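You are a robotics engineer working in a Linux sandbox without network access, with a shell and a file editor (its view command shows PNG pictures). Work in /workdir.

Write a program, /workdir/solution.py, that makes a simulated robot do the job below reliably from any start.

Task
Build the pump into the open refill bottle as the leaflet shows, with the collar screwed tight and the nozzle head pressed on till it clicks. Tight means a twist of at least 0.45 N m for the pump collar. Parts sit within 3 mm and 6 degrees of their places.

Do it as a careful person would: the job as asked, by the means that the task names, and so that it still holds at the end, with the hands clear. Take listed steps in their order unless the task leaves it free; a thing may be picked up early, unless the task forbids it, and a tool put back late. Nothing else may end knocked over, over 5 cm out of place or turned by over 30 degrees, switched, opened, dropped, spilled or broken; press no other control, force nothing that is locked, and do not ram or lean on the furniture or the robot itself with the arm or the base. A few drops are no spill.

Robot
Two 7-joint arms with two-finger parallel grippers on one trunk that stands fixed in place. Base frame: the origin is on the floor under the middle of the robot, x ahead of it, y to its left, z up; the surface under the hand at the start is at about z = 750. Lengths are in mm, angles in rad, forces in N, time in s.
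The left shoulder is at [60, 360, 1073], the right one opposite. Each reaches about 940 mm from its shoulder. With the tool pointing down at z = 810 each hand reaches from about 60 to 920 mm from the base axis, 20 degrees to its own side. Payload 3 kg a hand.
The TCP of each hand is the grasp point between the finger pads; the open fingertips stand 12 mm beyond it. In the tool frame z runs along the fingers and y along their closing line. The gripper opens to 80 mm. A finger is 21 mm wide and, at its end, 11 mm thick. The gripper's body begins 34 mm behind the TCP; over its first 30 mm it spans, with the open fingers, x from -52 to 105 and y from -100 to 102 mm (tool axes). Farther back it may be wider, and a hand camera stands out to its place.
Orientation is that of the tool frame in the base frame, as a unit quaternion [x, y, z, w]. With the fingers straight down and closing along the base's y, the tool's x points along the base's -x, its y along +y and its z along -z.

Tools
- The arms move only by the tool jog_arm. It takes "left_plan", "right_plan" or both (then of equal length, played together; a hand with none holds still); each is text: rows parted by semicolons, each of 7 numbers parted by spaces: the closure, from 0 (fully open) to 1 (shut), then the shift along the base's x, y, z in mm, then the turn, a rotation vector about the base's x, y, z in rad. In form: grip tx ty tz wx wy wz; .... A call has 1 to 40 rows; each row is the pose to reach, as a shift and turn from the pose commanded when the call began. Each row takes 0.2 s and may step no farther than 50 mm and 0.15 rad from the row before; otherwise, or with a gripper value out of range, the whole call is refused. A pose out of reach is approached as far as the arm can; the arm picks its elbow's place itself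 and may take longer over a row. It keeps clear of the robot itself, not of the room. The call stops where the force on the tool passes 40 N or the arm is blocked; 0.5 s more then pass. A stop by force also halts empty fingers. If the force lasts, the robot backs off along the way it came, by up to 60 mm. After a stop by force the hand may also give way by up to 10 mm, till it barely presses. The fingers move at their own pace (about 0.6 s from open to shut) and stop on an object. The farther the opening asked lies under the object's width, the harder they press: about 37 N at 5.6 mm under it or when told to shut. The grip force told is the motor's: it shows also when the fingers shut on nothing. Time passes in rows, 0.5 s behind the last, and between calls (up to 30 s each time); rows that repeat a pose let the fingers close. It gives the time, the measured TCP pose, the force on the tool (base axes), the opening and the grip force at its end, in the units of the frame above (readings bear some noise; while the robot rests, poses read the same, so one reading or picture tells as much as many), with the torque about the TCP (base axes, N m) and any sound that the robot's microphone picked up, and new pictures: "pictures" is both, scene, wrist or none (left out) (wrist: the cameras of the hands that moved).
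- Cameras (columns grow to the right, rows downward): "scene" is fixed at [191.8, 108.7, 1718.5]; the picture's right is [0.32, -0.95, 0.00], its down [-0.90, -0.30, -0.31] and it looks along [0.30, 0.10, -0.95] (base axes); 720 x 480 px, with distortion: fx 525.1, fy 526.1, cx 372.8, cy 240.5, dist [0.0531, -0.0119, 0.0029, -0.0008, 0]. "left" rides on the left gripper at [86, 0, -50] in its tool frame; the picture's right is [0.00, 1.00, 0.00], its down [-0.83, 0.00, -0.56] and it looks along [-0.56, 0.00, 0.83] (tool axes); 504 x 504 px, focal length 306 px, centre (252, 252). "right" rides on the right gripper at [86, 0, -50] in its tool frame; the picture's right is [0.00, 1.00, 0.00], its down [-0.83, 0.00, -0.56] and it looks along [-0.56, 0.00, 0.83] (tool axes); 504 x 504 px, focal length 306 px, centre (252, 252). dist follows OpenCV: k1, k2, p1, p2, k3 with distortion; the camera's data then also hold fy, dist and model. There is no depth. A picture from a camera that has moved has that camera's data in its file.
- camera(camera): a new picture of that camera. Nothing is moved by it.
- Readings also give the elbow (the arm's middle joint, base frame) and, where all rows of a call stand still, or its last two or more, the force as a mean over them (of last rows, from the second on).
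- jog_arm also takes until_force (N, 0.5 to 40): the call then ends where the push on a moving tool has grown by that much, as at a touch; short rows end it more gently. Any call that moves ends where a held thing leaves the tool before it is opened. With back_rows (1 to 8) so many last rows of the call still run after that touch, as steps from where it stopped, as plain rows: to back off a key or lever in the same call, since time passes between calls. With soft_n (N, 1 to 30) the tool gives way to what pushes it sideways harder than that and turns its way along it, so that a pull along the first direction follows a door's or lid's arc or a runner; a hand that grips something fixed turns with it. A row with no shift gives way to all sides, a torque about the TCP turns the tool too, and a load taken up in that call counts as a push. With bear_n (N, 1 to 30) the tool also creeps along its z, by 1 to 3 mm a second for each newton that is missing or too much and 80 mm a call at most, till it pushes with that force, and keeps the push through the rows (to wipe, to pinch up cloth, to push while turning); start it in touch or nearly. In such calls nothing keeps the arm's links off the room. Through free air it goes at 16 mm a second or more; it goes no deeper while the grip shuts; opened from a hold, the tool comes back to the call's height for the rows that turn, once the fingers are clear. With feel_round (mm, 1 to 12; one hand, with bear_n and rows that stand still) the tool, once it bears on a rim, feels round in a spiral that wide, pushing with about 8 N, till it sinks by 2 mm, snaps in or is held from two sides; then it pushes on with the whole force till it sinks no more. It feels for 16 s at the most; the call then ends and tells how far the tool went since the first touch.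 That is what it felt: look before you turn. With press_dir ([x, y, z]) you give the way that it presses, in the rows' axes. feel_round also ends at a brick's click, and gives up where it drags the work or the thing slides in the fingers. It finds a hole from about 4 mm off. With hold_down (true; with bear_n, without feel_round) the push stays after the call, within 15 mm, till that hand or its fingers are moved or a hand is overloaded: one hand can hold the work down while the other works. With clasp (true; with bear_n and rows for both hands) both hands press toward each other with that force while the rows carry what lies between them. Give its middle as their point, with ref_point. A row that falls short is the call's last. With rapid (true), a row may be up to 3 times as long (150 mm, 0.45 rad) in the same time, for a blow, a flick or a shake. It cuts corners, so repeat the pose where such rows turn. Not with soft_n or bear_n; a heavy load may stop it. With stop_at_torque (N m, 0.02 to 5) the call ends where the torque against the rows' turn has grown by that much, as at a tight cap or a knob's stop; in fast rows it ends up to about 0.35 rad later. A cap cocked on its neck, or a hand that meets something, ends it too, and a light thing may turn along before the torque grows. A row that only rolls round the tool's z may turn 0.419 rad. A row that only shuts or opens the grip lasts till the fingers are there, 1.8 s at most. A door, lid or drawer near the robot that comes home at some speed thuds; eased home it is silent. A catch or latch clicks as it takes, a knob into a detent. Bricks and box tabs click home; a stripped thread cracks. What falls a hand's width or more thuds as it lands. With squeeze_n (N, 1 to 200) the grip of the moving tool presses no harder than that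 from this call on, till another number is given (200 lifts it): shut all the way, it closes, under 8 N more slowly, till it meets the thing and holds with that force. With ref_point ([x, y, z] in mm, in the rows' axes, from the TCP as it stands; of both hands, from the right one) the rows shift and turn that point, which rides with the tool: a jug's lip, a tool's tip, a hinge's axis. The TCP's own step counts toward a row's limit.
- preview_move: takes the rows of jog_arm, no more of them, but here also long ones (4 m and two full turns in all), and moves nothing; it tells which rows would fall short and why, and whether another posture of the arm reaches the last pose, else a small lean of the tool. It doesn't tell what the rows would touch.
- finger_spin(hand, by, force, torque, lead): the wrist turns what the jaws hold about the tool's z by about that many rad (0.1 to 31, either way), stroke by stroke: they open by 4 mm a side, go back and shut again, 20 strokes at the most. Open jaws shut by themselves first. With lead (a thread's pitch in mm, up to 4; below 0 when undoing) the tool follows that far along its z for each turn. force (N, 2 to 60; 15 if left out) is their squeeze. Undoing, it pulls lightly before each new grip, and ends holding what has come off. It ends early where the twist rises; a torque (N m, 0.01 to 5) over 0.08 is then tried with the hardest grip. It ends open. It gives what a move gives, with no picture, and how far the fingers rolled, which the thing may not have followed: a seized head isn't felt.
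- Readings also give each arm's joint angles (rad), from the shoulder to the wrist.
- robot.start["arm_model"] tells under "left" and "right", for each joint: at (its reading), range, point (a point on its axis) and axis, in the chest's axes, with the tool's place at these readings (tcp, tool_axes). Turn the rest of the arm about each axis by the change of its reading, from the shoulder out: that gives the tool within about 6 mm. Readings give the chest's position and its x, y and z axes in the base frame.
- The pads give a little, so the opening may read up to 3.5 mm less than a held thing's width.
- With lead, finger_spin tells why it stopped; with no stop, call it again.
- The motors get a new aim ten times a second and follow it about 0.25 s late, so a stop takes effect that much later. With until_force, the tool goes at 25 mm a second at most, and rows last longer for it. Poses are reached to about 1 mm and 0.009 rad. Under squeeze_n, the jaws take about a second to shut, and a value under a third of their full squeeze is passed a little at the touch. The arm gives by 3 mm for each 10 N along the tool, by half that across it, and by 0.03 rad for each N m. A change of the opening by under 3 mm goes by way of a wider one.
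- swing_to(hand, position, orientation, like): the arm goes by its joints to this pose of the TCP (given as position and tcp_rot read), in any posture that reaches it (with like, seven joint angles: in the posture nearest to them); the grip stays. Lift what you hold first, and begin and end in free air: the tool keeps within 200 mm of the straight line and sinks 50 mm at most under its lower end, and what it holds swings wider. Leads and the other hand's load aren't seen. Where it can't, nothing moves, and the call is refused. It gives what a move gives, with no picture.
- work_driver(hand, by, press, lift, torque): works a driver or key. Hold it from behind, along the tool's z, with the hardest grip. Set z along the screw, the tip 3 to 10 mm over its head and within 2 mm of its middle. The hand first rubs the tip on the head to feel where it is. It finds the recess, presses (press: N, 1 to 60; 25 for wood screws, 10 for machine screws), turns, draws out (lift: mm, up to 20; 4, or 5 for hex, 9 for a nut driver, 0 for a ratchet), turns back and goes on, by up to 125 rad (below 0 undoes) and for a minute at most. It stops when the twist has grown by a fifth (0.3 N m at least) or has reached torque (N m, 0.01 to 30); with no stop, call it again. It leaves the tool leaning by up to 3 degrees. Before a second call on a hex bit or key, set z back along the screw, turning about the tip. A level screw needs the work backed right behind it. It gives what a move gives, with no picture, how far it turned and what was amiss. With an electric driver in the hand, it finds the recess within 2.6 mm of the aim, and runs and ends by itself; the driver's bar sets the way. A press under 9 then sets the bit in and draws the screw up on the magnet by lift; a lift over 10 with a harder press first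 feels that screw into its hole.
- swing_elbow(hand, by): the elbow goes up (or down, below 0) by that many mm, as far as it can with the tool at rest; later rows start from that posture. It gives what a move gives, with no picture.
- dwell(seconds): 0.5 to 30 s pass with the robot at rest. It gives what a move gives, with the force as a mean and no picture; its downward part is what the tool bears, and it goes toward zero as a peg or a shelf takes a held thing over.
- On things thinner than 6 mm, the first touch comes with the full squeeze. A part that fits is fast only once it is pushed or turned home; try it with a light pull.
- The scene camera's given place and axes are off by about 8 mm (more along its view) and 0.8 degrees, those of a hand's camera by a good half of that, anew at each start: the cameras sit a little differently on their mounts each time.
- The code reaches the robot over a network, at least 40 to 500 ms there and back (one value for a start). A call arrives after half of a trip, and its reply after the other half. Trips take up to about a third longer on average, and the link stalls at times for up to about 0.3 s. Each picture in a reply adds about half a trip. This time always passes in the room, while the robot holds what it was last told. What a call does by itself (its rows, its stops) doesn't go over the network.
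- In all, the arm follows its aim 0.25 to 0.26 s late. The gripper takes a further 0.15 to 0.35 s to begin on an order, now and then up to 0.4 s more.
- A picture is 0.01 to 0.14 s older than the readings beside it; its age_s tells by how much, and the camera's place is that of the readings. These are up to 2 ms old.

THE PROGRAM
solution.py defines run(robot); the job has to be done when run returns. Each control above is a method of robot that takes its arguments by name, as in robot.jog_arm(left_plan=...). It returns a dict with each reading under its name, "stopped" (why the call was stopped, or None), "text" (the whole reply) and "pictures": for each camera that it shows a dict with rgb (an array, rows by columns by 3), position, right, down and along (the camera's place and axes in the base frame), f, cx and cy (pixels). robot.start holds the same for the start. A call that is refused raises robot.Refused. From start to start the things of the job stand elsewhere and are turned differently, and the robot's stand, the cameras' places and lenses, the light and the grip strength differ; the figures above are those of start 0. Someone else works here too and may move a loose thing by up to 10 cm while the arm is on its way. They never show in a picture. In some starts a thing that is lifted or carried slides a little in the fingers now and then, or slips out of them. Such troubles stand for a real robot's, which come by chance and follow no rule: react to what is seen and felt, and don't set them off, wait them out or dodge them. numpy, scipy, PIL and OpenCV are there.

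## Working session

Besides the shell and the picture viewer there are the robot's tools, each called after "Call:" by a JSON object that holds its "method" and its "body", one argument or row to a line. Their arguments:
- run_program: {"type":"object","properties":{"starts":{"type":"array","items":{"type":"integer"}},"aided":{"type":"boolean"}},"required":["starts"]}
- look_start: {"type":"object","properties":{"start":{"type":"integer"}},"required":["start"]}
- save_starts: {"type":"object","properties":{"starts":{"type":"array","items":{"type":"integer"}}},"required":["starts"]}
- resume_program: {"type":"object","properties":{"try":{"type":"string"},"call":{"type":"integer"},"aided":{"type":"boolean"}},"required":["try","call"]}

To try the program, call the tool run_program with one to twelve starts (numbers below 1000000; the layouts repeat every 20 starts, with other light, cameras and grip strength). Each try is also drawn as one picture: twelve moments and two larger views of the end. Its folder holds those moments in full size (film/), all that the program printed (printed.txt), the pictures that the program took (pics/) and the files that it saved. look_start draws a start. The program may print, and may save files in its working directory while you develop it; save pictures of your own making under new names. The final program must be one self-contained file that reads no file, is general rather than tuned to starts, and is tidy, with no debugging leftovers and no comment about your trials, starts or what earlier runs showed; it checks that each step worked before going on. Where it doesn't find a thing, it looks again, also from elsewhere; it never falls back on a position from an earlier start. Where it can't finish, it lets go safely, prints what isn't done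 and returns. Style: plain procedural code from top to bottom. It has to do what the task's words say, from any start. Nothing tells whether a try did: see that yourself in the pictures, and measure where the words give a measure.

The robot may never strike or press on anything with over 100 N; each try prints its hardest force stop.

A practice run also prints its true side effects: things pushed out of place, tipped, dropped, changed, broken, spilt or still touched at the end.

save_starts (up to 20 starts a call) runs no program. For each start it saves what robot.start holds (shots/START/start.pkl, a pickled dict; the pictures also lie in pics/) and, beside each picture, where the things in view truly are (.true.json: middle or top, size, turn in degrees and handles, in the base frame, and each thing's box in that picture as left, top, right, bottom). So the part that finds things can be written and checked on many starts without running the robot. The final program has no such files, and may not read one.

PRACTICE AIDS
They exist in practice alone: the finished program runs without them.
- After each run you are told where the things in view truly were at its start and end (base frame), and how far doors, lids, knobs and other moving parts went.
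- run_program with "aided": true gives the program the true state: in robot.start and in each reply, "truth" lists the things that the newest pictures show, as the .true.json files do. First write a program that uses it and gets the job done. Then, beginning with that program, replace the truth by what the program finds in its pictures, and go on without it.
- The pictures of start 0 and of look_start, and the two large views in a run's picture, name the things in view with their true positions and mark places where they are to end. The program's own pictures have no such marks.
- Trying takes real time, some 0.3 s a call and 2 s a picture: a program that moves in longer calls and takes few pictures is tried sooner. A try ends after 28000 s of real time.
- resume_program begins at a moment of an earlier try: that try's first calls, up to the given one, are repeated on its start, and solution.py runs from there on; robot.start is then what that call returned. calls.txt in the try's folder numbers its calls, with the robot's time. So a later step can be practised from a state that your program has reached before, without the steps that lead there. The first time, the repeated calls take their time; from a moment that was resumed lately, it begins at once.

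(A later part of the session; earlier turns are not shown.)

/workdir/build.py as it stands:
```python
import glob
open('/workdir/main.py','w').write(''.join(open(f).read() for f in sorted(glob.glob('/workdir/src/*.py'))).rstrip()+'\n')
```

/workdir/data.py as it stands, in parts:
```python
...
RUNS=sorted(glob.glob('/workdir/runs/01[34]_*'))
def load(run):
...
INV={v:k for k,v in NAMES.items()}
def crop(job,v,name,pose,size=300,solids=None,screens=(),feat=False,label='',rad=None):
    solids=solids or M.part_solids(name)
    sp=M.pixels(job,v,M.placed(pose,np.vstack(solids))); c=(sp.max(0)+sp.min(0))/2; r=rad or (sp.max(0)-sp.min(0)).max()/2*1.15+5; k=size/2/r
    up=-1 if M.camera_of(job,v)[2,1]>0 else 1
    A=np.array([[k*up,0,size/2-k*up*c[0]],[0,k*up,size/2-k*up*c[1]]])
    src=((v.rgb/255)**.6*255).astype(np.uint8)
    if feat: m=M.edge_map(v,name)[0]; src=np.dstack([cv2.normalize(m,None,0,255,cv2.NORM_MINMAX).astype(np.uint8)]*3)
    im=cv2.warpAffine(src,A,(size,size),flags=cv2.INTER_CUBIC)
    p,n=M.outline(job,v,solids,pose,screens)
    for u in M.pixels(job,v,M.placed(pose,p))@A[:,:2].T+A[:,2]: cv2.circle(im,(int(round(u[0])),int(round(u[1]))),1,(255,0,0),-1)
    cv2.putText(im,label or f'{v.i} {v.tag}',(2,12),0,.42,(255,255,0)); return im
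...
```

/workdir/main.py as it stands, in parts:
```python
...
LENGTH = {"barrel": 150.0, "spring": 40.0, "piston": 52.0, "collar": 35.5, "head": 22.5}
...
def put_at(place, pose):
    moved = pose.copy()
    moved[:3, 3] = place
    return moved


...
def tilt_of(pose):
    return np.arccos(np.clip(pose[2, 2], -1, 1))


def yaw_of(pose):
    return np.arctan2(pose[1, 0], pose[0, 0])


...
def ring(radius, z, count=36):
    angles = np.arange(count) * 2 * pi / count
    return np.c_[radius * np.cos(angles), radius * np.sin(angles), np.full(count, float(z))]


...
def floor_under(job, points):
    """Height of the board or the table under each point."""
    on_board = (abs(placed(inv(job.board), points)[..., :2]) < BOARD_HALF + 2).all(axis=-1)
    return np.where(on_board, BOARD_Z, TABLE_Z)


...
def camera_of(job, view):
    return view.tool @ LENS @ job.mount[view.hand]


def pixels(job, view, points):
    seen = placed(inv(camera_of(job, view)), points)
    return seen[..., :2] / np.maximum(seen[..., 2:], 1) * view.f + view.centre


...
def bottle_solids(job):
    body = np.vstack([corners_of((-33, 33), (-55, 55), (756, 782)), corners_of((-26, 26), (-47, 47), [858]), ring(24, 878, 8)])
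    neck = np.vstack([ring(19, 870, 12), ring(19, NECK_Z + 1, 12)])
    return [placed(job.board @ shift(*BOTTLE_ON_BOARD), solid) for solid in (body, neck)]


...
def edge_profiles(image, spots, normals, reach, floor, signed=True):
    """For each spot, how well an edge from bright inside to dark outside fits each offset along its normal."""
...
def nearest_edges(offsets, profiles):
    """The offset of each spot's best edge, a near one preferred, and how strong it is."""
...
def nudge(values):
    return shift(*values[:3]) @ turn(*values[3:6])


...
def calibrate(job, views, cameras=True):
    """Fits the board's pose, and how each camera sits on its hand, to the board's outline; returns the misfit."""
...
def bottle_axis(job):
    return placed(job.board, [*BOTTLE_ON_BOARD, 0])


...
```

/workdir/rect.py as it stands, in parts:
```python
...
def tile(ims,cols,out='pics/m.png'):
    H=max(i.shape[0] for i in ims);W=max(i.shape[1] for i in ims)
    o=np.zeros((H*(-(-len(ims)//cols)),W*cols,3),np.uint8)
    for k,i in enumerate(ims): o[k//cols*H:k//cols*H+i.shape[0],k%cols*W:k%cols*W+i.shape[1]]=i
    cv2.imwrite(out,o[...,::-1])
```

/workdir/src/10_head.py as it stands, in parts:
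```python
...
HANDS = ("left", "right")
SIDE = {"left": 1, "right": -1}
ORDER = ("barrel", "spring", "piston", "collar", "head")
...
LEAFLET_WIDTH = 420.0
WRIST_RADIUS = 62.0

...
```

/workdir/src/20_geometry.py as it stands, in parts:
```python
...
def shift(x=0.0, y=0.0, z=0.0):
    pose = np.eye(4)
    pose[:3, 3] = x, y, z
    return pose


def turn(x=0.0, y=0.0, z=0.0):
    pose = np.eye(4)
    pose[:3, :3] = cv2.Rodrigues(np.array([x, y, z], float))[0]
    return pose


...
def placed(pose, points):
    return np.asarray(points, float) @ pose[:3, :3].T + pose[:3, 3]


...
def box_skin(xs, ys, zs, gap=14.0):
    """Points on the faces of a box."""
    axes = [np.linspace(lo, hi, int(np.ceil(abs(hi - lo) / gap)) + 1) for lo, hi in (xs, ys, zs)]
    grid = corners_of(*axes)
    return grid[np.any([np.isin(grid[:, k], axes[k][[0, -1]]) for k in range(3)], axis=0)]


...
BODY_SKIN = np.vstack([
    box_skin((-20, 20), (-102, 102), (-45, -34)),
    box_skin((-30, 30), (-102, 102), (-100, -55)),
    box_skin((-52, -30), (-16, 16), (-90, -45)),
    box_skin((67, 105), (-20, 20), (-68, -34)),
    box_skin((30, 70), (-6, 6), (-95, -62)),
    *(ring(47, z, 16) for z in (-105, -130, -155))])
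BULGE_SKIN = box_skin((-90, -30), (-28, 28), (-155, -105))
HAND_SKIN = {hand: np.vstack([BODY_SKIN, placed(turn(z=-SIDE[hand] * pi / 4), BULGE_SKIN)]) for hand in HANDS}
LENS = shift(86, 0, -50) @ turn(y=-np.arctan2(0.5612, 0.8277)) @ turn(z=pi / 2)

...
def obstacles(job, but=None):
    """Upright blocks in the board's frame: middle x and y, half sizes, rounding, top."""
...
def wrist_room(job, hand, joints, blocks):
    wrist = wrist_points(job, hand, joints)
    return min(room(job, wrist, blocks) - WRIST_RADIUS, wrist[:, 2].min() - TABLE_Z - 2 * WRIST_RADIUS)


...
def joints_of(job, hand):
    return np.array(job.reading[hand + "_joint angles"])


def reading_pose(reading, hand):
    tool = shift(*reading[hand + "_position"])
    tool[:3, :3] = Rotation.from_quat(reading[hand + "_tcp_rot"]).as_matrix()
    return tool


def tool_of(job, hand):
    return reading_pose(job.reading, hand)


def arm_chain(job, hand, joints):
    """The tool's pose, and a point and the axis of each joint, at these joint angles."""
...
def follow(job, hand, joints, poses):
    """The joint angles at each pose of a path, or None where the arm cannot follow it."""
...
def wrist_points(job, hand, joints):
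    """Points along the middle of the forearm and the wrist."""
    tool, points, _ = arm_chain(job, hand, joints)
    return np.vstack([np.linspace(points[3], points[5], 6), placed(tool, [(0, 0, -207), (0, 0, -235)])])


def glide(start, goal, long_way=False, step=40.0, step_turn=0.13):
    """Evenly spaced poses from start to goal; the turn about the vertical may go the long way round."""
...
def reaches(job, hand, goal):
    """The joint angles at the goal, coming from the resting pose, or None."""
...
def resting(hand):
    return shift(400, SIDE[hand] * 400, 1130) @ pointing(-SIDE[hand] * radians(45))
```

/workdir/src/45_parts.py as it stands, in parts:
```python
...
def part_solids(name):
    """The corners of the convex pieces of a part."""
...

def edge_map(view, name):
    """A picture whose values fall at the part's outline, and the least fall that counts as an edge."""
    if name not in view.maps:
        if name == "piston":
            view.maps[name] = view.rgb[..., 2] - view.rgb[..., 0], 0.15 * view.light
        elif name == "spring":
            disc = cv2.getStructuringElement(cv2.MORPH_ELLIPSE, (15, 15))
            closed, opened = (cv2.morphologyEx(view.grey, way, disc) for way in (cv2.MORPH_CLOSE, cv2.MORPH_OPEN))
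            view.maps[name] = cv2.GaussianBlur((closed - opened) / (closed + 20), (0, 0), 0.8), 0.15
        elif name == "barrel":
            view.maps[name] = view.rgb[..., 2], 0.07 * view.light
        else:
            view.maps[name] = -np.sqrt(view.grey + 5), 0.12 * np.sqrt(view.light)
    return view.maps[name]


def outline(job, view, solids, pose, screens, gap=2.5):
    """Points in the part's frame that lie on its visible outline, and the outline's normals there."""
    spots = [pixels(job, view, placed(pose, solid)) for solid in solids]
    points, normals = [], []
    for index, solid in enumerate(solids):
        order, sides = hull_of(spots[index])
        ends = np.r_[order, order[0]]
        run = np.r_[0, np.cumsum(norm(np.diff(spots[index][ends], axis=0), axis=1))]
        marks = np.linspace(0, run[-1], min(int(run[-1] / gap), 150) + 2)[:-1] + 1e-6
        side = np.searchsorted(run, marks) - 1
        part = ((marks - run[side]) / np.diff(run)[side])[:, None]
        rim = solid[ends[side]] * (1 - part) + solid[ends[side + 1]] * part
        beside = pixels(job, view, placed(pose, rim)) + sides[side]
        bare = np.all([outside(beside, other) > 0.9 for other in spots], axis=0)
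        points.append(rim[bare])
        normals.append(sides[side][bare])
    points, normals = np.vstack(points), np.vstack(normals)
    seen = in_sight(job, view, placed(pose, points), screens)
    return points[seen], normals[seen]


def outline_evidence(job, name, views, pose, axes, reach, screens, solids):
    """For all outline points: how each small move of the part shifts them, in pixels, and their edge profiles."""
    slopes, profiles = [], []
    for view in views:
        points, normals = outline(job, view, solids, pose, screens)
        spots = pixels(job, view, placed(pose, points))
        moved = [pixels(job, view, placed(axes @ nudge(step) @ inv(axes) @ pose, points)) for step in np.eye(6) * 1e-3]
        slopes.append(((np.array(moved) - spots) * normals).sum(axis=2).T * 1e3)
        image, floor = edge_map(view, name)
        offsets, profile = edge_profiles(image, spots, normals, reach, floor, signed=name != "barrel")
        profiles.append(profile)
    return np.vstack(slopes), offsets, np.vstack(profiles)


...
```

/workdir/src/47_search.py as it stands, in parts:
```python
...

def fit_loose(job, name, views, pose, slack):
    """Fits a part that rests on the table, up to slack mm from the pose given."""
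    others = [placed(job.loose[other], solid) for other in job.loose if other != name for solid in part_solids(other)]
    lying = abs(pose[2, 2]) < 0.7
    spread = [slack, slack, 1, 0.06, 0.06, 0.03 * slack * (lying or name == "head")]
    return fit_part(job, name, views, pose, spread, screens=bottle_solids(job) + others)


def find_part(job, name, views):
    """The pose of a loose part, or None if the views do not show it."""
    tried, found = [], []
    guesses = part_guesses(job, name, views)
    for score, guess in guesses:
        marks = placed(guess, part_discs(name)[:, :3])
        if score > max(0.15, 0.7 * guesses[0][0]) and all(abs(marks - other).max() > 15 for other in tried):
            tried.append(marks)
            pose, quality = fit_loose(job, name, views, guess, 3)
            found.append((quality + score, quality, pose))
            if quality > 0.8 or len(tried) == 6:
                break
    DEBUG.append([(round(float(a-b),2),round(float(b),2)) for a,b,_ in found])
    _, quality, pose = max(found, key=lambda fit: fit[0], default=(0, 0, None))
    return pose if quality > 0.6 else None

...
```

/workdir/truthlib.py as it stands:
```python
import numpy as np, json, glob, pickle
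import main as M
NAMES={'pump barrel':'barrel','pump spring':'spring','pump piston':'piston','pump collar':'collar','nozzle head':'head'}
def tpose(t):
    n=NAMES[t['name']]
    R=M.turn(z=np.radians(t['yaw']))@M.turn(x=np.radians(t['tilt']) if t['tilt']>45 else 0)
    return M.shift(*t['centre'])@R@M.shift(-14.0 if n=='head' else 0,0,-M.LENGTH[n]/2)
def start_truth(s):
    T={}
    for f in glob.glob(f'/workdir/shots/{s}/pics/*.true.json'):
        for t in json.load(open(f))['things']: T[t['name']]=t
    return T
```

View /workdir/pics/m.png

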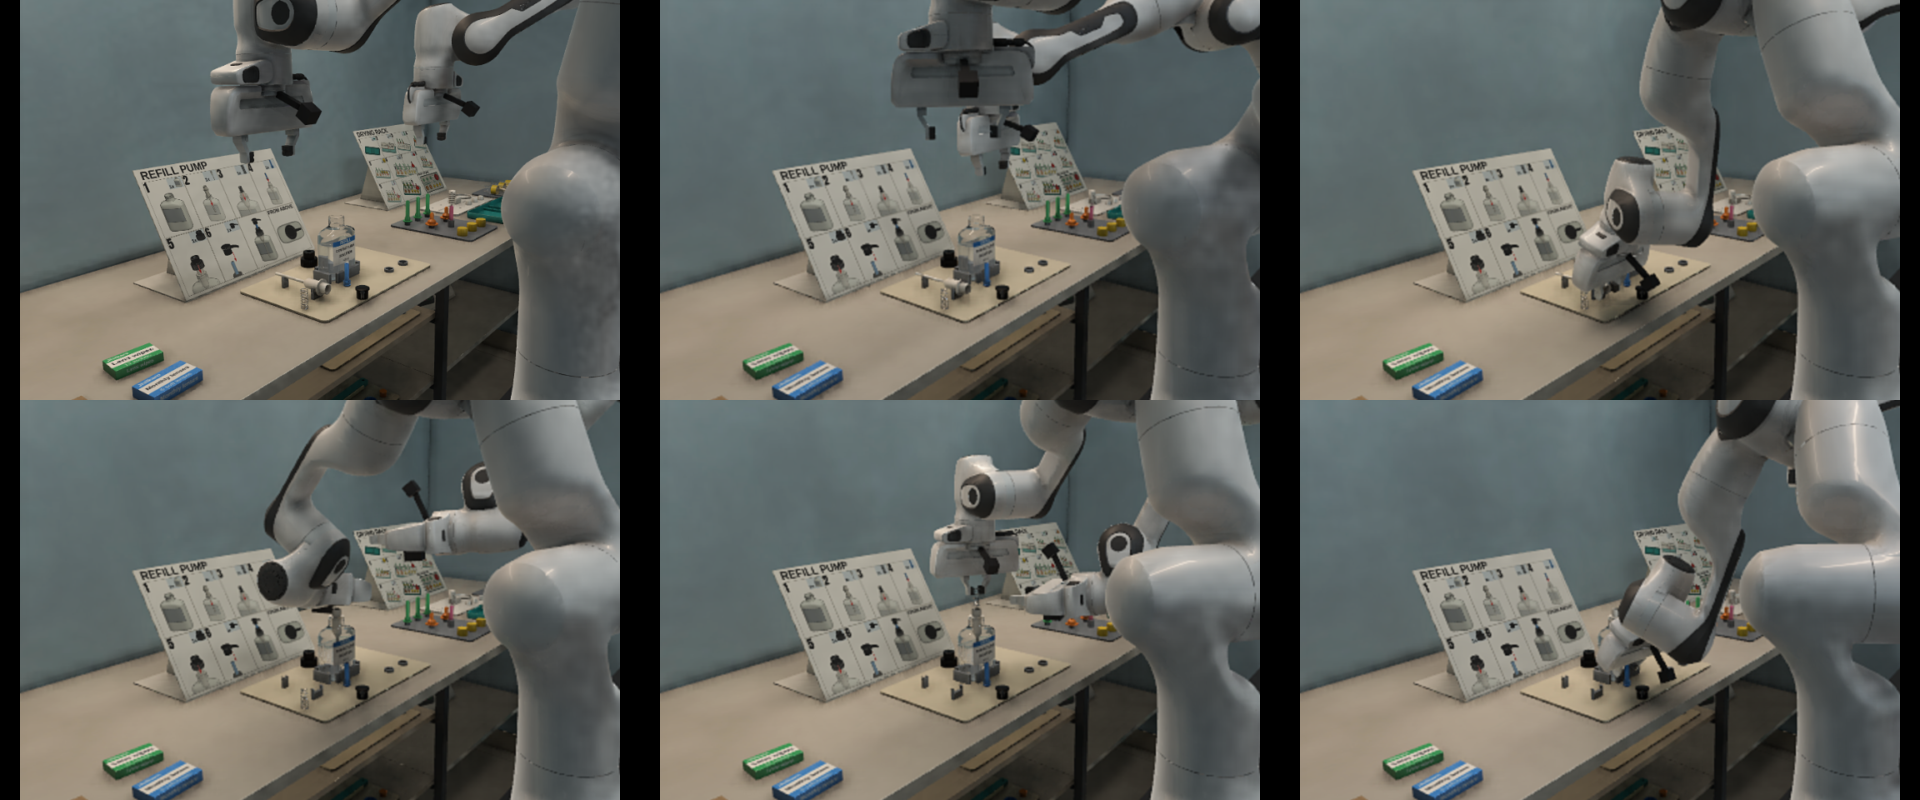

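```bash
cd /workdir; python - <<'E'
def sub(f,a,b):
    s=open(f).read(); assert a in s,(f,a); open(f,'w').write(s.replace(a,b))
sub('src/20_geometry.py','''BULGE_SKIN = box_skin((-90, -30), (-28, 28), (-155, -105))
HAND_SKIN = {hand: np.vstack([BODY_SKIN, placed(turn(z=-SIDE[hand] * pi / 4), BULGE_SKIN)]) for hand in HANDS}
''','''BULGE_SKIN = np.vstack([box_skin((-28, 28), (30, 94), (-155, -105)), box_skin((-12, 12), (-104, -45), (-120, -105))])
HAND_SKIN = {hand: np.vstack([BODY_SKIN, BULGE_SKIN * [1, SIDE[hand], 1]]) for hand in HANDS}
''')
sub('src/20_geometry.py','''    """Points along the middle of the forearm and the wrist."""
    tool, points, _ = arm_chain(job, hand, joints)
    return np.vstack([np.linspace(points[3], points[5], 6), placed(tool, [(0, 0, -207), (0, 0, -235)])])
''','''    """Middles of balls that fill the forearm, the cap on its inner side and the wrist."""
    tool, points, axes = arm_chain(job, hand, joints)
    forearm = points[5] + np.outer(np.arange(0, 351, 70), SIDE[hand] * axes[4])
    return np.vstack([points[3], forearm, forearm[:3] - 75 * SIDE[hand] * axes[5], placed(tool, [(0, 0, -207), (0, 0, -235)])])
''')
sub('src/10_head.py','WRIST_RADIUS = 62.0','WRIST_RADIUS = 66.0')
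E
python build.py; cat > t2.py <<'E'
from data import *
inv=np.linalg.inv
run='runs/014_start24'; L=pickle.load(open(run+'/log.pkl','rb')); job,V=load(run)
job.reading=L[-1][2]; job.built=['barrel','spring','piston']; print('24 wrist',M.wrist_room(job,'right',M.joints_of(job,'right'),M.obstacles(job)))
run='runs/014_start27'; L=pickle.load(open(run+'/log.pkl','rb')); job,V=load(run)
for n,k,r,tag in L[-5:]: print(n,tag,r['text'][:300] if n=='preview_move' else '')
job.reading=[r for n,k,r,t in L if 'left_position' in r][-1]; h='right'; job.built=list(M.ORDER[:4]); job.spout_yaw=np.radians(-91.5); job.opening={h:0}
lf=V[-1].T['pump leaflet']; job.leaflet=M.shift(*lf['centre'][:2],0)@M.turn(z=np.radians(lf['yaw']+90))@M.shift(-96)
job.rest_joints={h:M.follow(job,h,np.array(L[0][2][h+'_joint angles']),M.glide(M.reading_pose(L[0][2],h),M.resting(h)))[-1]}
tool=M.tool_of(job,h); held=inv(tool)@tpose(V[-1].T['nozzle head']); print(tool,held,M.joints_of(job,h))
seat=M.shift(*M.bottle_axis(job)[:2],940)@M.turn(z=job.spout_yaw)@inv(held); print(seat,M.reaches(job,h,seat),M.reaches(job,h,M.shift(z=32)@seat))
for lw in (0,1):
    p=M.glide(tool,M.shift(z=1010-tool[2,3])@tool); p+=M.glide(p[-1],M.shift(z=1010-seat[2,3])@seat,lw)
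    for k in range(len(p),0,-1):
        f=M.follow(job,h,M.joints_of(job,h),p[:k])
        if f: print(lw,k,len(p),f[-1]); break
E
python t2.py
```

```text
24 wrist 0.5120216788879617
jog_arm head hover 
jog_arm head hover 
jog_arm head hover 
jog_arm head hover 
camera head lifted 
[[   0.419   -0.908   -0.002  454.9  ]
 [  -0.908   -0.419    0.001 -106.   ]
 [  -0.002    0.001   -1.     826.5  ]
 [   0.       0.       0.       1.   ]] [[-0.868 -0.496 -0.002 -0.97 ]
 [-0.496  0.868  0.001 -0.355]
 [ 0.001  0.002 -1.    21.751]
 [ 0.     0.     0.     1.   ]] [ 1.283  0.333 -0.642  2.475  0.483  0.443 -1.778]
[[ -0.473   0.881   0.002 492.279]
 [  0.881   0.473  -0.001  79.584]
 [ -0.002   0.001  -1.    961.75 ]
 [  0.      0.      0.      1.   ]] None [ 0.431  0.302  0.392  1.901 -0.141  0.965  1.957]
0 29 29 [ 1.573  0.382 -0.859  1.876  0.333  1.033  1.653]
1 21 30 [ 1.66   0.179 -0.96   2.1    0.179  0.948 -3.451]
```

```bash
cd /workdir
python - <<'E'
def sub(f,a,b):
    s=open(f).read(); assert a in s,(f,a); open(f,'w').write(s.replace(a,b))
s=open('src/45_parts.py').read()
i=s.index('def edge_map'); j=s.index('def outline(')
s=s[:i]+'''def shape_of(name):
    """What is to be seen of a part: pairs of a surface's look and the pieces that have it."""
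    return [(name, part_solids(name))]


BORE = [("bore", [ring(9.1, LENGTH["barrel"])])]
STEM = [("piston", [np.vstack([ring(4.9, 22), ring(4.9, 50.4), ring(4, 52)])])]


def edge_map(view, kind):
    """A picture whose values fall at the outline of such a surface, and the least fall that counts as an edge."""
    if kind not in view.maps:
        if kind == "piston":
            view.maps[kind] = view.rgb[..., 2] - view.rgb[..., 0], 0.15 * view.light
        elif kind == "spring":
            disc = cv2.getStructuringElement(cv2.MORPH_ELLIPSE, (15, 15))
            closed, opened = (cv2.morphologyEx(view.grey, way, disc) for way in (cv2.MORPH_CLOSE, cv2.MORPH_OPEN))
            view.maps[kind] = cv2.GaussianBlur((closed - opened) / (closed + 20), (0, 0), 0.8), 0.15
        elif kind == "barrel":
            view.maps[kind] = view.rgb[..., 2], 0.07 * view.light
        else:
            view.maps[kind] = -np.sqrt(view.grey + 5), 0.12 * np.sqrt(view.light)
    return view.maps[kind]


'''+s[j:]
s=s.replace('def outline(job, view, solids, pose, screens, gap=2.5):','def outline(job, view, solids, pose, screens, gap):')
i=s.index('def outline_evidence')
s=s[:i]+'''def outline_evidence(job, shape, views, pose, axes, reach, screens):
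    """For all outline points: how far each small move shifts them, their edge profiles, and their weights."""
    slopes, profiles, weights = [], [], []
    for view, (kind, solids) in product(views, shape):
        scale = view.f / norm(placed(pose, solids[-1]).mean(axis=0) - camera_of(job, view)[:3, 3])
        points, normals = outline(job, view, solids, pose, screens, max(2, 1.5 * scale))
        spots = pixels(job, view, placed(pose, points))
        moved = [pixels(job, view, placed(axes @ nudge(step) @ inv(axes) @ pose, points)) for step in np.eye(6) * 1e-3]
        slopes.append(((np.array(moved) - spots) * normals).sum(axis=2).T * 1e3)
        image, floor = edge_map(view, kind)
        offsets, profile = edge_profiles(image, spots, normals, reach, floor, signed=kind != "barrel")
        profiles.append(profile)
        weights.append(np.full(len(spots), 1 / (1 + 0.4 * scale ** 2)))
    return np.vstack(slopes), offsets, np.vstack(profiles), np.concatenate(weights)


def fit_shape(job, shape, views, pose, axes, spread, screens=(), reaches=(12, 6, 3, 2)):
    """Moves a shape from a first guess onto its outline in the views.

    spread tells how far it may be off, in shifts along and turns about the axes. Returns the pose
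    and the share of the outline that has an edge.
    """
    spread, total, guess = np.maximum(spread, 1e-6), np.zeros(6), pose
    random = np.random.default_rng(0)
    for reach in reaches:
        slopes, offsets, profiles, trust = outline_evidence(job, shape, views, pose, axes, reach, screens)
        if len(slopes) < 12:
            return guess, 0.0
        if reach > 4:
            padded = np.pad(gaussian_filter1d(profiles, reach / 6, axis=1), ((0, 0), (1, 1)))
            middle, scatter = np.zeros(6), np.diag((spread * reach / reaches[0]) ** 2)
            for _ in range(5):
                trials = random.multivariate_normal(middle, scatter, 600)
                columns = np.clip(np.rint((trials @ slopes.T + reach) * 2) + 1, 0, len(offsets) + 1).astype(int)
                scores = padded[np.arange(len(slopes)), columns].mean(axis=1)
                best = trials[np.argsort(0.004 * (((total + trials) / spread) ** 2).sum(axis=1) - scores)[:30]]
                middle, scatter = best.mean(axis=0), np.cov(best.T) * 1.5
            total += middle
        else:
            found, strength = nearest_edges(offsets, profiles)
            step = np.zeros(6)
            for _ in range(6):
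                weights = trust * strength ** 2 / (1 + ((slopes @ step - found) / (0.3 * reach)) ** 2)
                step = np.linalg.solve(slopes.T * weights @ slopes + np.diag(spread ** -2),
                                       slopes.T * weights @ found - total / spread ** 2)
            total += step
        pose = axes @ nudge(total) @ inv(axes) @ guess
    _, offsets, profiles, _ = outline_evidence(job, shape, views, pose, axes, 4, screens)
    return pose, profiles[:, abs(offsets) <= 0.5].max(axis=1).mean() if len(profiles) >= 12 else 0.0


def upright(pose):
    """The pose stood straight about its foot."""
    return put_at(pose[:3, 3], turn(z=yaw_of(pose)))


def fit_loose(job, name, views, pose, slack):
    """Fits a part that rests on the table, up to slack mm from the pose given."""
    screens = bottle_solids(job)
    screens += [placed(job.loose[other], solid) for other in job.loose if other != name for solid in part_solids(other)]
    spin = 0.03 * slack * (abs(pose[2, 2]) < 0.7 or name == "head")
    axes = shift(*placed(pose, [0, 0, LENGTH[name] / 2]))
    pose, quality = fit_shape(job, shape_of(name), views, pose, axes, [slack, slack, 1.5, 0.08, 0.08, spin], screens)
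    if tilt_of(pose) < radians(5):
        flat = put_at([*placed(pose, [0, 0, LENGTH[name] / 2])[:2], floor_under(job, pose[:3, 3])], upright(pose))
        flat, flat_quality = fit_shape(job, shape_of(name), views, flat, axes, [1, 1, 0.5, 0, 0, spin / 2], screens, (3, 2))
        if flat_quality > quality - 0.08:
            return flat, flat_quality
    return pose, quality


def fit_held(job, name, views, tool, held):
    """Fits a part between the fingers, where it may have slid or swung; returns its pose in the base frame."""
    shape = shape_of(name) + BORE * (name == "barrel")
    near = fit_shape(job, shape, views, tool @ held, tool, [1.5, 0.5, 1.5, 0.015, 0.04, 0.03], reaches=(8, 5, 3, 2))
    far = fit_shape(job, shape, views, tool @ held, tool, [5, 0.7, 5, 0.04, 0.2, 0.1], reaches=(40, 20, 10, 5, 3, 2))
    return far if far[1] > near[1] + 0.04 else near


'''
open('src/45_parts.py','w').write(s)
s=open('src/47_search.py').read()
i=s.index('def fit_loose'); j=s.index('def find_part')
s=s[:i]+s[j:]
open('src/47_search.py','w').write(s)
sub('data.py','M.outline(job,v,solids,pose,screens)','M.outline(job,v,solids,pose,screens,2.5)')
E
python build.py; cat > t.py <<'E'
from data import *
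import sys
inv=np.linalg.inv
rng=np.random.default_rng(1)
for run in RUNS[int(sys.argv[1])::2]:
    job,V=load(run); L=pickle.load(open(run+'/log.pkl','rb'))
    for n in M.ORDER:
        own=[v for v in V if v.tag==n+' held']; w=[v for v in V if v.tag==n+' watch']
        if not own: continue
        h=own[0].hand; vs=[v for v in V if v.tag in(n+' side',n+' hover')]
        pose,q0=M.fit_loose(job,n,vs,tpose(vs[-1].T[INV[n]]),4)
        r=[r for nm,k,r,tag in L if 'squeeze_n' in k and tag.startswith(n)][0]; held=inv(M.reading_pose(r,h))@pose
        tool=own[0].tool; T=(w or own)[0].T; t=T[INV[n]]; tc=np.array(t['centre']); out=f'{run[-2:]} {n:6s} {q0:.2f} t{np.degrees(M.tilt_of(pose)):.0f} t{t["tilt"]}'
        p,q=M.fit_held(job,n,own+w,tool,held); e=M.placed(p,[14*(n=='head'),0,M.LENGTH[n]/2])-tc
        out+=f' | q{q:.2f} {e.round(1)} t{np.degrees(M.tilt_of(p)):.1f} foot vs grasp {(p-tool@held)[:3,3].round(1)} | slips:'
        for k in range(3):
            g=M.nudge(rng.uniform(-1,1,6)*[6,0,6,0,.25,0])@held
            p2,q2=M.fit_held(job,n,own+w,tool,g); out+=f' {np.linalg.norm((p2-p)[:3,3]):.1f}/{q2:.2f}'
        print(out)
E
export OMP_NUM_THREADS=1 OPENCV_FOR_THREADS_NUM=1; timeout 550 python t.py 0 > a.txt & timeout 550 python t.py 1 > b.txt; wait; cat a.txt b.txt | sort -k2,2 -s
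```

```text
21 barrel 0.87 t90 t1 | q0.90 [-0.1  0.9 -0.7] t0.8 foot vs grasp [-0.1 -0.8 -0.3] | slips: 0.2/0.90 0.2/0.90 0.2/0.90
23 barrel 0.90 t90 t0 | q0.89 [-0.1  0.1 -1. ] t0.6 foot vs grasp [-0.2  0.5 -0.4] | slips: 3.8/0.88 0.2/0.88 0.0/0.89
25 barrel 0.91 t90 t0 | q0.76 [-0.7 -1.  -3.5] t0.2 foot vs grasp [ 1.3 -0.9 -3. ] | slips: 0.8/0.78 0.8/0.78 0.8/0.78
28 barrel 0.93 t90 t0 | q0.86 [ 0.2 -0.2  0.1] t0.5 foot vs grasp [-0.2  0.3 -0. ] | slips: 0.2/0.86 0.0/0.86 0.0/0.86
32 barrel 0.92 t90 t0 | q0.80 [-0.2  0.5 -1.6] t0.5 foot vs grasp [ 0.6  1.1 -1.4] | slips: 72.7/0.46 2.5/0.78 7.4/0.83
34 barrel 0.95 t91 t1 | q0.72 [ 0.4 -0.2 -4.1] t0.5 foot vs grasp [ 0.4  0.7 -2.5] | slips: 6.8/0.69 0.5/0.73 7.7/0.70
38 barrel 0.94 t90 t0 | q0.81 [ 0.3  0.7 -1. ] t0.5 foot vs grasp [ 0.3  1.7 -0.4] | slips: 5.1/0.80 1.7/0.81 5.7/0.81
20 barrel 0.93 t90 t4 | q0.85 [ 0.2  1.5 -1.3] t3.5 foot vs grasp [ 8.1 -4.3  0.3] | slips: 2.0/0.86 3.7/0.83 2.8/0.84
24 barrel 0.89 t90 t1 | q0.85 [-1.6 -0.9  0.3] t0.8 foot vs grasp [-1.7  0.2  0.4] | slips: 2.2/0.86 2.6/0.85 2.2/0.85
27 barrel 0.88 t90 t1 | q0.81 [-0.2  0.1 -1.3] t0.3 foot vs grasp [-0.   0.1 -1. ] | slips: 0.0/0.81 0.3/0.82 0.3/0.81
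29 barrel 0.90 t90 t0 | q0.79 [ 0.6 -1.4 -1.1] t0.4 foot vs grasp [ 1.1 -0.5 -1.3] | slips: 13.4/0.79 11.7/0.79 13.3/0.80
33 barrel 0.91 t90 t1 | q0.82 [-0.3  0.3 -1.9] t0.3 foot vs grasp [-1.5 -0.1 -0.6] | slips: 0.4/0.83 1.3/0.82 0.5/0.83
36 barrel 0.92 t90 t0 | q0.78 [ 0.2  0.1 -2. ] t0.2 foot vs grasp [-0.5 -0.5 -0.6] | slips: 1.8/0.77 0.2/0.78 0.3/0.77
21 collar 0.94 t0 t1 | q0.87 [-0.3 -0.4  0.4] t0.8 foot vs grasp [0.8 0.4 0.9] | slips: 0.7/0.97 0.7/0.96 0.3/0.89
23 collar 0.97 t0 t0 | q0.88 [0.3 0.5 0. ] t0.7 foot vs grasp [-0.2  0.3  0.5] | slips: 0.3/0.87 2.3/0.78 0.7/0.89
25 collar 1.00 t0 t0 | q0.76 [-0.3 -0.4  0. ] t1.1 foot vs grasp [-1.3 -0.7  0.5] | slips: 0.5/0.74 0.4/0.75 0.4/0.81
28 collar 1.00 t0 t0 | q0.93 [-0.6 -0.6  0.4] t2.4 foot vs grasp [-0.2  0.7  0.9] | slips: 1.2/0.95 0.4/0.96 1.1/0.95
32 collar 0.98 t0 t0 | q0.94 [ 0.9  0.2 -0.1] t1.4 foot vs grasp [ 0.6 -0.2  0.6] | slips: 0.3/0.95 0.2/0.94 0.2/0.95
34 collar 0.93 t0 t0 | q0.93 [0.  0.6 0.3] t0.7 foot vs grasp [0.6 0.4 0.3] | slips: 0.1/0.91 0.8/0.93 0.5/0.91
38 collar 0.99 t0 t1 | q0.91 [-0.5 -0.1  0.3] t1.4 foot vs grasp [ 0.2 -0.1  0.9] | slips: 0.8/0.96 0.9/0.95 0.4/0.91
20 collar 0.99 t0 t0 | q0.88 [-0.1  0.2  0.9] t0.5 foot vs grasp [-0.  -0.9  0.8] | slips: 0.5/0.88 1.3/0.88 0.2/0.89
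27 collar 0.99 t0 t0 | q0.86 [ 0.2 -0.4  1.1] t0.2 foot vs grasp [-0.2  0.3  0.8] | slips: 1.9/0.86 1.1/0.81 0.5/0.82
29 collar 0.89 t10 t8 | q0.69 [0.3 0.1 0.3] t6.6 foot vs grasp [-3.4 -1.   2.5] | slips: 5.0/0.57 1.3/0.68 0.8/0.68
33 collar 0.99 t0 t0 | q0.92 [-0.  -0.3  0.4] t1.3 foot vs grasp [-1.1 -0.9  0.5] | slips: 0.7/0.93 0.3/0.96 0.3/0.88
36 collar 0.90 t11 t2 | q0.92 [-0.2  0.8  0.3] t5.6 foot vs grasp [-2.  -0.7  1.9] | slips: 0.1/0.91 0.1/0.93 0.2/0.92
21 head   0.98 t0 t0 | q0.97 [0.5 0.4 0.9] t1.0 foot vs grasp [-0.5 -0.2  0.8] | slips: 0.2/0.97 0.2/0.97 0.1/0.97
23 head   0.82 t0 t1 | q0.91 [-0.2 -0.3  0.6] t0.8 foot vs grasp [-1.2 -0.4  1. ] | slips: 0.1/0.90 0.9/0.90 0.3/0.91
25 head   0.99 t0 t0 | q0.95 [0.3 0.1 1.2] t0.7 foot vs grasp [-0.4 -0.1  0.2] | slips: 0.2/0.97 0.2/0.97 0.3/0.97
28 head   0.87 t0 t0 | q0.94 [-0.1 -0.7 -0.1] t0.6 foot vs grasp [-0.2 -0.   0.3] | slips: 0.1/0.94 0.4/0.92 0.3/0.92
32 head   0.97 t0 t0 | q0.90 [0.3 0.3 0.7] t0.9 foot vs grasp [-0.2 -0.7  1.5] | slips: 0.2/0.90 0.4/0.86 0.2/0.90
34 head   0.95 t0 t0 | q0.90 [-0.1  0.4  0.9] t0.7 foot vs grasp [-0.3  0.   0.5] | slips: 0.2/0.87 0.1/0.90 0.0/0.90
38 head   0.92 t0 t0 | q0.86 [-0.1  0.6  1. ] t0.4 foot vs grasp [-0.3 -0.3 -0.2] | slips: 0.7/0.86 1.0/0.85 0.4/0.87
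20 head   0.96 t0 t1 | q0.89 [-0.3  0.1  0.6] t0.4 foot vs grasp [ 0.9 -0.3  0.4] | slips: 0.3/0.92 0.2/0.92 0.3/0.91
29 head   0.96 t0 t0 | q0.78 [ 0.5 -0.9  1.1] t1.0 foot vs grasp [-0.4 -0.8  0.9] | slips: 0.7/0.81 0.8/0.82 1.4/0.80
33 head   0.94 t0 t0 | q0.81 [-0.5 -0.1  1.7] t0.2 foot vs grasp [-0.4  0.1  0.9] | slips: 0.3/0.83 0.1/0.85 0.1/0.85
36 head   0.89 t0 t0 | q0.84 [-0.3 -0.4  0.5] t0.2 foot vs grasp [0.  0.4 0.8] | slips: 0.0/0.83 0.0/0.82 0.0/0.83
21 piston 1.00 t0 t0 | q0.97 [ 1.2 -0.   0.3] t0.7 foot vs grasp [-0.6 -0.1  0.2] | slips: 0.5/0.95 0.2/0.97 0.2/0.97
23 piston 1.00 t0 t0 | q0.99 [ 0.5  0.3 -0.4] t0.8 foot vs grasp [-0.2 -0.1  0. ] | slips: 0.2/0.99 0.1/0.99 0.0/0.99
25 piston 0.99 t0 t0 | q0.92 [ 0.3 -0.2  1.1] t0.2 foot vs grasp [-0.1 -0.4  0.1] | slips: 0.2/0.94 0.1/0.93 0.3/0.92
28 piston 1.00 t0 t0 | q0.96 [ 0.3 -0.3 -0.8] t0.7 foot vs grasp [0.4 0.2 0.3] | slips: 0.1/0.96 0.2/0.96 0.0/0.96
32 piston 1.00 t0 t0 | q0.99 [0.2 0.4 0.1] t0.6 foot vs grasp [-0.1  0.2 -0.1] | slips: 0.1/0.99 0.1/0.99 0.6/0.97
34 piston 1.00 t0 t0 | q0.97 [-0.1 -0.4  0.9] t0.8 foot vs grasp [-0.6  0.5 -1.4] | slips: 0.1/0.98 0.1/0.98 0.2/0.98
38 piston 1.00 t0 t0 | q0.99 [-0.  -1.3  0.3] t0.6 foot vs grasp [-0.2  0.6  0.2] | slips: 0.1/0.98 0.1/0.98 0.1/0.98
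20 piston 1.00 t0 t0 | q0.98 [-0.4  0.6 -0.2] t0.3 foot vs grasp [ 0.2  0.1 -2. ] | slips: 0.6/0.96 0.2/0.98 0.1/0.98
24 piston 0.99 t0 t0 | q0.92 [ 0.4 -0.2  0.5] t0.1 foot vs grasp [-0.2  0.1 -0. ] | slips: 0.4/0.91 0.1/0.92 1.0/0.89
27 piston 1.00 t0 t0 | q0.99 [ 0.1 -0.9  0.6] t0.7 foot vs grasp [ 0.1  0.1 -0. ] | slips: 0.0/0.98 0.1/0.99 0.3/0.98
29 piston 1.00 t0 t0 | q0.77 [-0.4  0.7  0.4] t1.1 foot vs grasp [-0.9 -0.2 -0.6] | slips: 0.3/0.82 0.5/0.86 0.3/0.81
33 piston 1.00 t0 t0 | q0.95 [-0.3 -0.5  0.4] t0.5 foot vs grasp [ 0.5 -0.6 -0.1] | slips: 0.1/0.95 0.2/0.94 0.2/0.94
36 piston 1.00 t0 t0 | q0.99 [-0.4 -0.2  0.9] t0.2 foot vs grasp [-0.1  0.4  0.4] | slips: 0.0/0.99 0.0/0.99 0.0/0.99
21 spring 0.94 t0 t0 | q0.76 [ 0.4 -0.6  0.7] t0.4 foot vs grasp [-0.3 -0.3  0.8] | slips: 0.1/0.77 0.4/0.75 0.3/0.77
23 spring 0.67 t0 t0 | q0.79 [ 0.4 -0.6 -0.5] t0.4 foot vs grasp [-1.1 -0.6 -0. ] | slips: 2.2/0.85 0.5/0.80 0.1/0.79
25 spring 0.99 t0 t0 | q0.76 [-0.8  0.2  1.4] t0.3 foot vs grasp [-0.6 -0.2  0.7] | slips: 0.3/0.74 0.2/0.76 0.7/0.72
28 spring 0.86 t0 t1 | q0.73 [-2.2 -2.   1.1] t5.8 foot vs grasp [ 0.6 -0.3  1.3] | slips: 0.6/0.73 0.7/0.72 0.5/0.72
32 spring 0.79 t0 t0 | q0.69 [-0.1  0.4  0.6] t0.1 foot vs grasp [-0.2  0.2  1. ] | slips: 0.7/0.69 0.6/0.69 0.3/0.70
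34 spring 0.86 t0 t0 | q0.65 [-0.2 -0.2 -0.4] t0.3 foot vs grasp [ 0.3  0.4 -0.3] | slips: 0.2/0.66 0.2/0.65 0.5/0.60
38 spring 0.79 t0 t0 | q0.73 [ 0.3 -0.   1.2] t0.5 foot vs grasp [-0.1 -0.2  0.4] | slips: 0.9/0.74 0.0/0.73 0.1/0.74
20 spring 0.86 t0 t0 | q0.88 [-0.2  0.2 -0.3] t0.6 foot vs grasp [-0.1  0.1  0.2] | slips: 0.4/0.86 0.1/0.88 0.4/0.85
24 spring 0.90 t0 t0 | q0.77 [-0.7 -0.4  0.3] t0.3 foot vs grasp [-0.   0.   0.1] | slips: 0.1/0.77 0.7/0.76 0.2/0.77
27 spring 0.86 t0 t1 | q0.72 [-0.1 -0.3 -0.8] t0.2 foot vs grasp [ 0.6 -0.  -0.3] | slips: 0.6/0.74 1.1/0.70 0.1/0.72
29 spring 0.92 t0 t1 | q0.85 [0.9 0.3 0.1] t0.6 foot vs grasp [ 0.  -0.5  0.3] | slips: 0.1/0.85 0.2/0.85 0.4/0.85
33 spring 0.99 t0 t0 | q0.84 [0.3 0.1 0.7] t0.2 foot vs grasp [ 0.1 -0.2  0.8] | slips: 0.1/0.84 0.1/0.84 0.1/0.84
36 spring 0.97 t0 t0 | q0.74 [-0.2 -0.2 -1.3] t0.4 foot vs grasp [ 1.2  0.4 -1.1] | slips: 0.7/0.75 0.7/0.73 0.3/0.74
```

```bash
cd /workdir; cat > t2.py <<'E'
from data import *
ims=[]
for run in [RUNS[i] for i in (4,10,7)]:
    job,V=load(run); own=[v for v in V if v.tag=='barrel held'][0]; w=[v for v in V if v.tag=='barrel watch'][0]; hv=[v for v in V if v.tag=='barrel hover'][-1]
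    g=tpose(w.T['pump barrel']); S=M.part_solids('barrel')
    ims.append(crop(job,own,'barrel',g,400,solids=S[2:],rad=100)); ims.append(crop(job,own,'barrel',g,400,solids=M.BORE[0][1],rad=60))
    ims.append(crop(job,w,'barrel',g,400,solids=[np.vstack([M.ring(3,0),M.ring(3,20)])],rad=35)); ims.append(crop(job,w,'barrel',g,400,solids=S[1:],rad=80))
    ims.append(crop(job,hv,'barrel',tpose(hv.T['pump barrel']),400,solids=S[1:]))
tile(ims,5)
E
python t2.py
```

```text
(no output)
```

View /workdir/pics/m.png

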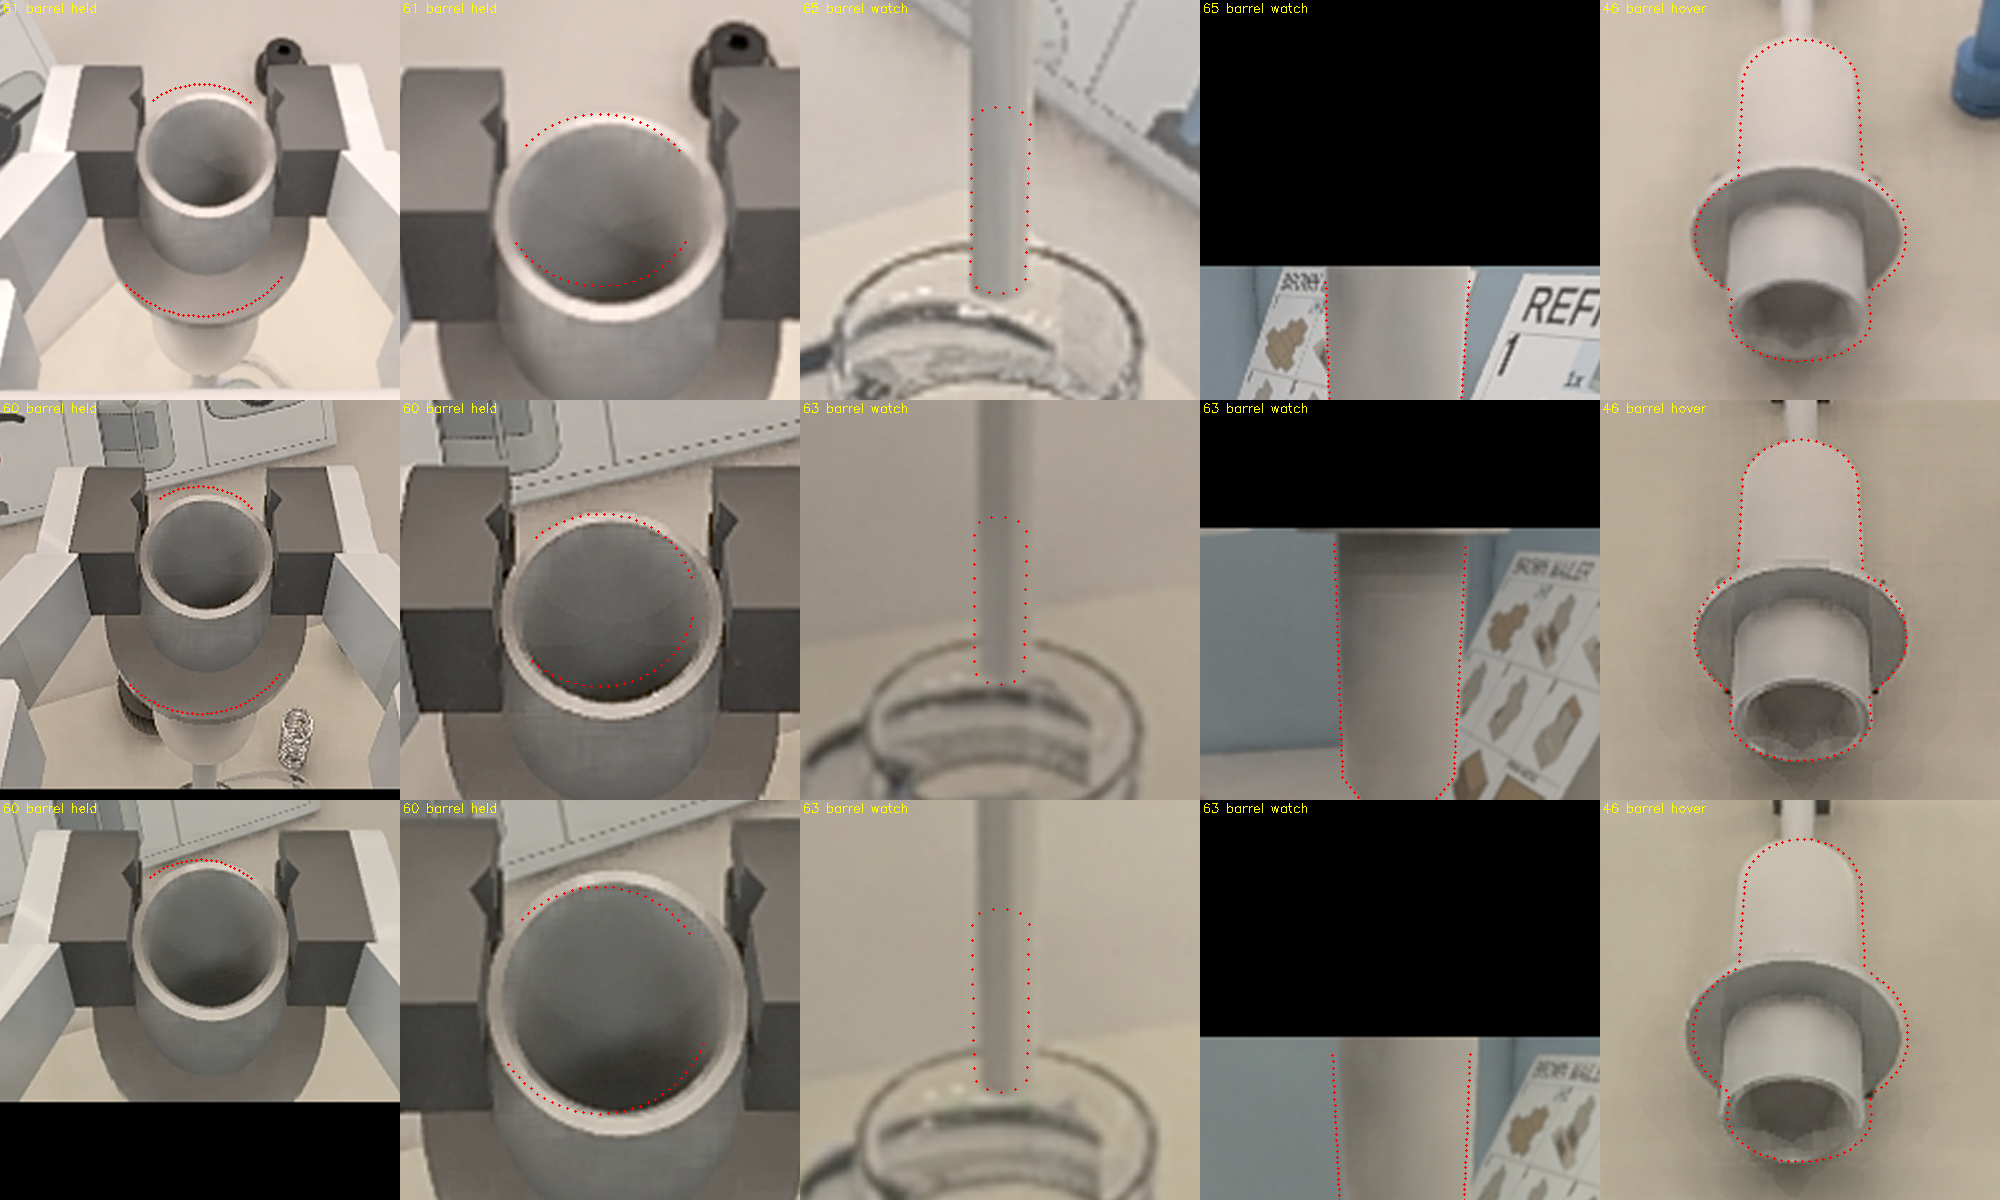

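```bash
cd /workdir; cat > t.py <<'E'
from data import *
import sys
E={0:[],1:[]}
for run in RUNS[int(sys.argv[1])::2]:
    job,V=load(run)
    for mode in (0,1):
      if mode: r=M.calibrate(job,[v for v in V if v.tag in('first','survey') or v.tag.endswith((' side',' hover'))]); print(run[-2:],r,[job.mount[h][:3,3] for h in M.HANDS])
      row=[]
      for t in ('hover','held','watch'):
        for n in ('piston','collar','head'):
          vs=[v for v in V if v.tag==n+' '+t]
          if not vs or vs[-1].T[INV[n]]['tilt']>2.5: row.append([np.nan]*2); continue
          v=vs[-1]; g=tpose(v.T[INV[n]]); C=M.camera_of(job,v); ax=M.put_at(g[:3,3],C)
          p,q=M.fit_shape(job,M.shape_of(n),[v],g,ax,[2,2,0,0,0,0],reaches=(6,3,2)); row.append((C[:3,:3].T@(p-g)[:3,3])[:2])
      E[mode].append(row)
for m in E: e=np.array(E[m]).reshape(-1,3,3,2); print(m,'mean',np.nanmean(e,(0,2)).ravel(),'std',np.nanstd(e,(0,2)).ravel())
E
export OMP_NUM_THREADS=1 OPENCV_FOR_THREADS_NUM=1; timeout 550 python t.py 0 > a.txt & timeout 550 python t.py 1 > b.txt; wait; cat a.txt b.txt
```

```text
21 0.14676774200725867 [array([ 1.051,  3.378, -6.46 ]), array([-0.392,  1.721, -1.369])]
23 0.13052694544121263 [array([-1.321,  2.756,  1.566]), array([-4.606,  1.94 , -2.942])]
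25 0.1028407236655064 [array([-1.042,  4.478, -5.297]), array([-0.053,  1.533,  4.469])]
28 0.09084757118720749 [array([ 0.384,  5.268, -6.196]), array([ -1.674,   3.373, -11.231])]
32 0.13486842659885967 [array([4.299, 5.812, 6.633]), array([ 1.102,  1.394, -6.347])]
34 0.12712310041310027 [array([ 0.376, -0.465, -8.347]), array([  0.716,   0.775, -10.394])]
38 0.13145874237370928 [array([-5.295,  0.481, -6.779]), array([-3.606,  1.733, -0.998])]
0 mean [-0.158  0.099 -0.181  0.424  0.037 -0.111] std [0.348 0.344 0.261 0.455 0.464 0.462]
1 mean [-0.081  0.18  -0.095  0.501  0.144 -0.169] std [0.352 0.282 0.328 0.457 0.46  0.514]
20 0.159050236625176 [array([ 1.171, -0.293,  4.325]), array([ 2.808, -0.03 , 10.298])]
24 0.12263511009495387 [array([-6.218,  3.602,  3.702]), array([-0.326, -2.886, -2.67 ])]
27 0.09702425642024373 [array([-1.135,  1.387,  8.492]), array([ 0.967, -1.673, -5.266])]
29 0.10493745120094233 [array([-1.248, -2.893,  5.393]), array([0.974, 5.3  , 1.609])]
33 0.11278664025931712 [array([ 1.779,  2.343, -9.263]), array([-2.086,  1.985,  1.031])]
36 0.11690558329363333 [array([-6.417,  0.652, -2.379]), array([ 1.705, -0.3  ,  5.685])]
0 mean [ 0.014  0.402  0.003  0.503  0.035 -0.171] std [0.342 0.44  0.455 0.353 0.498 0.409]
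1 mean [ 0.111  0.161  0.091  0.24   0.145 -0.334] std [0.282 0.32  0.426 0.296 0.47  0.403]
```

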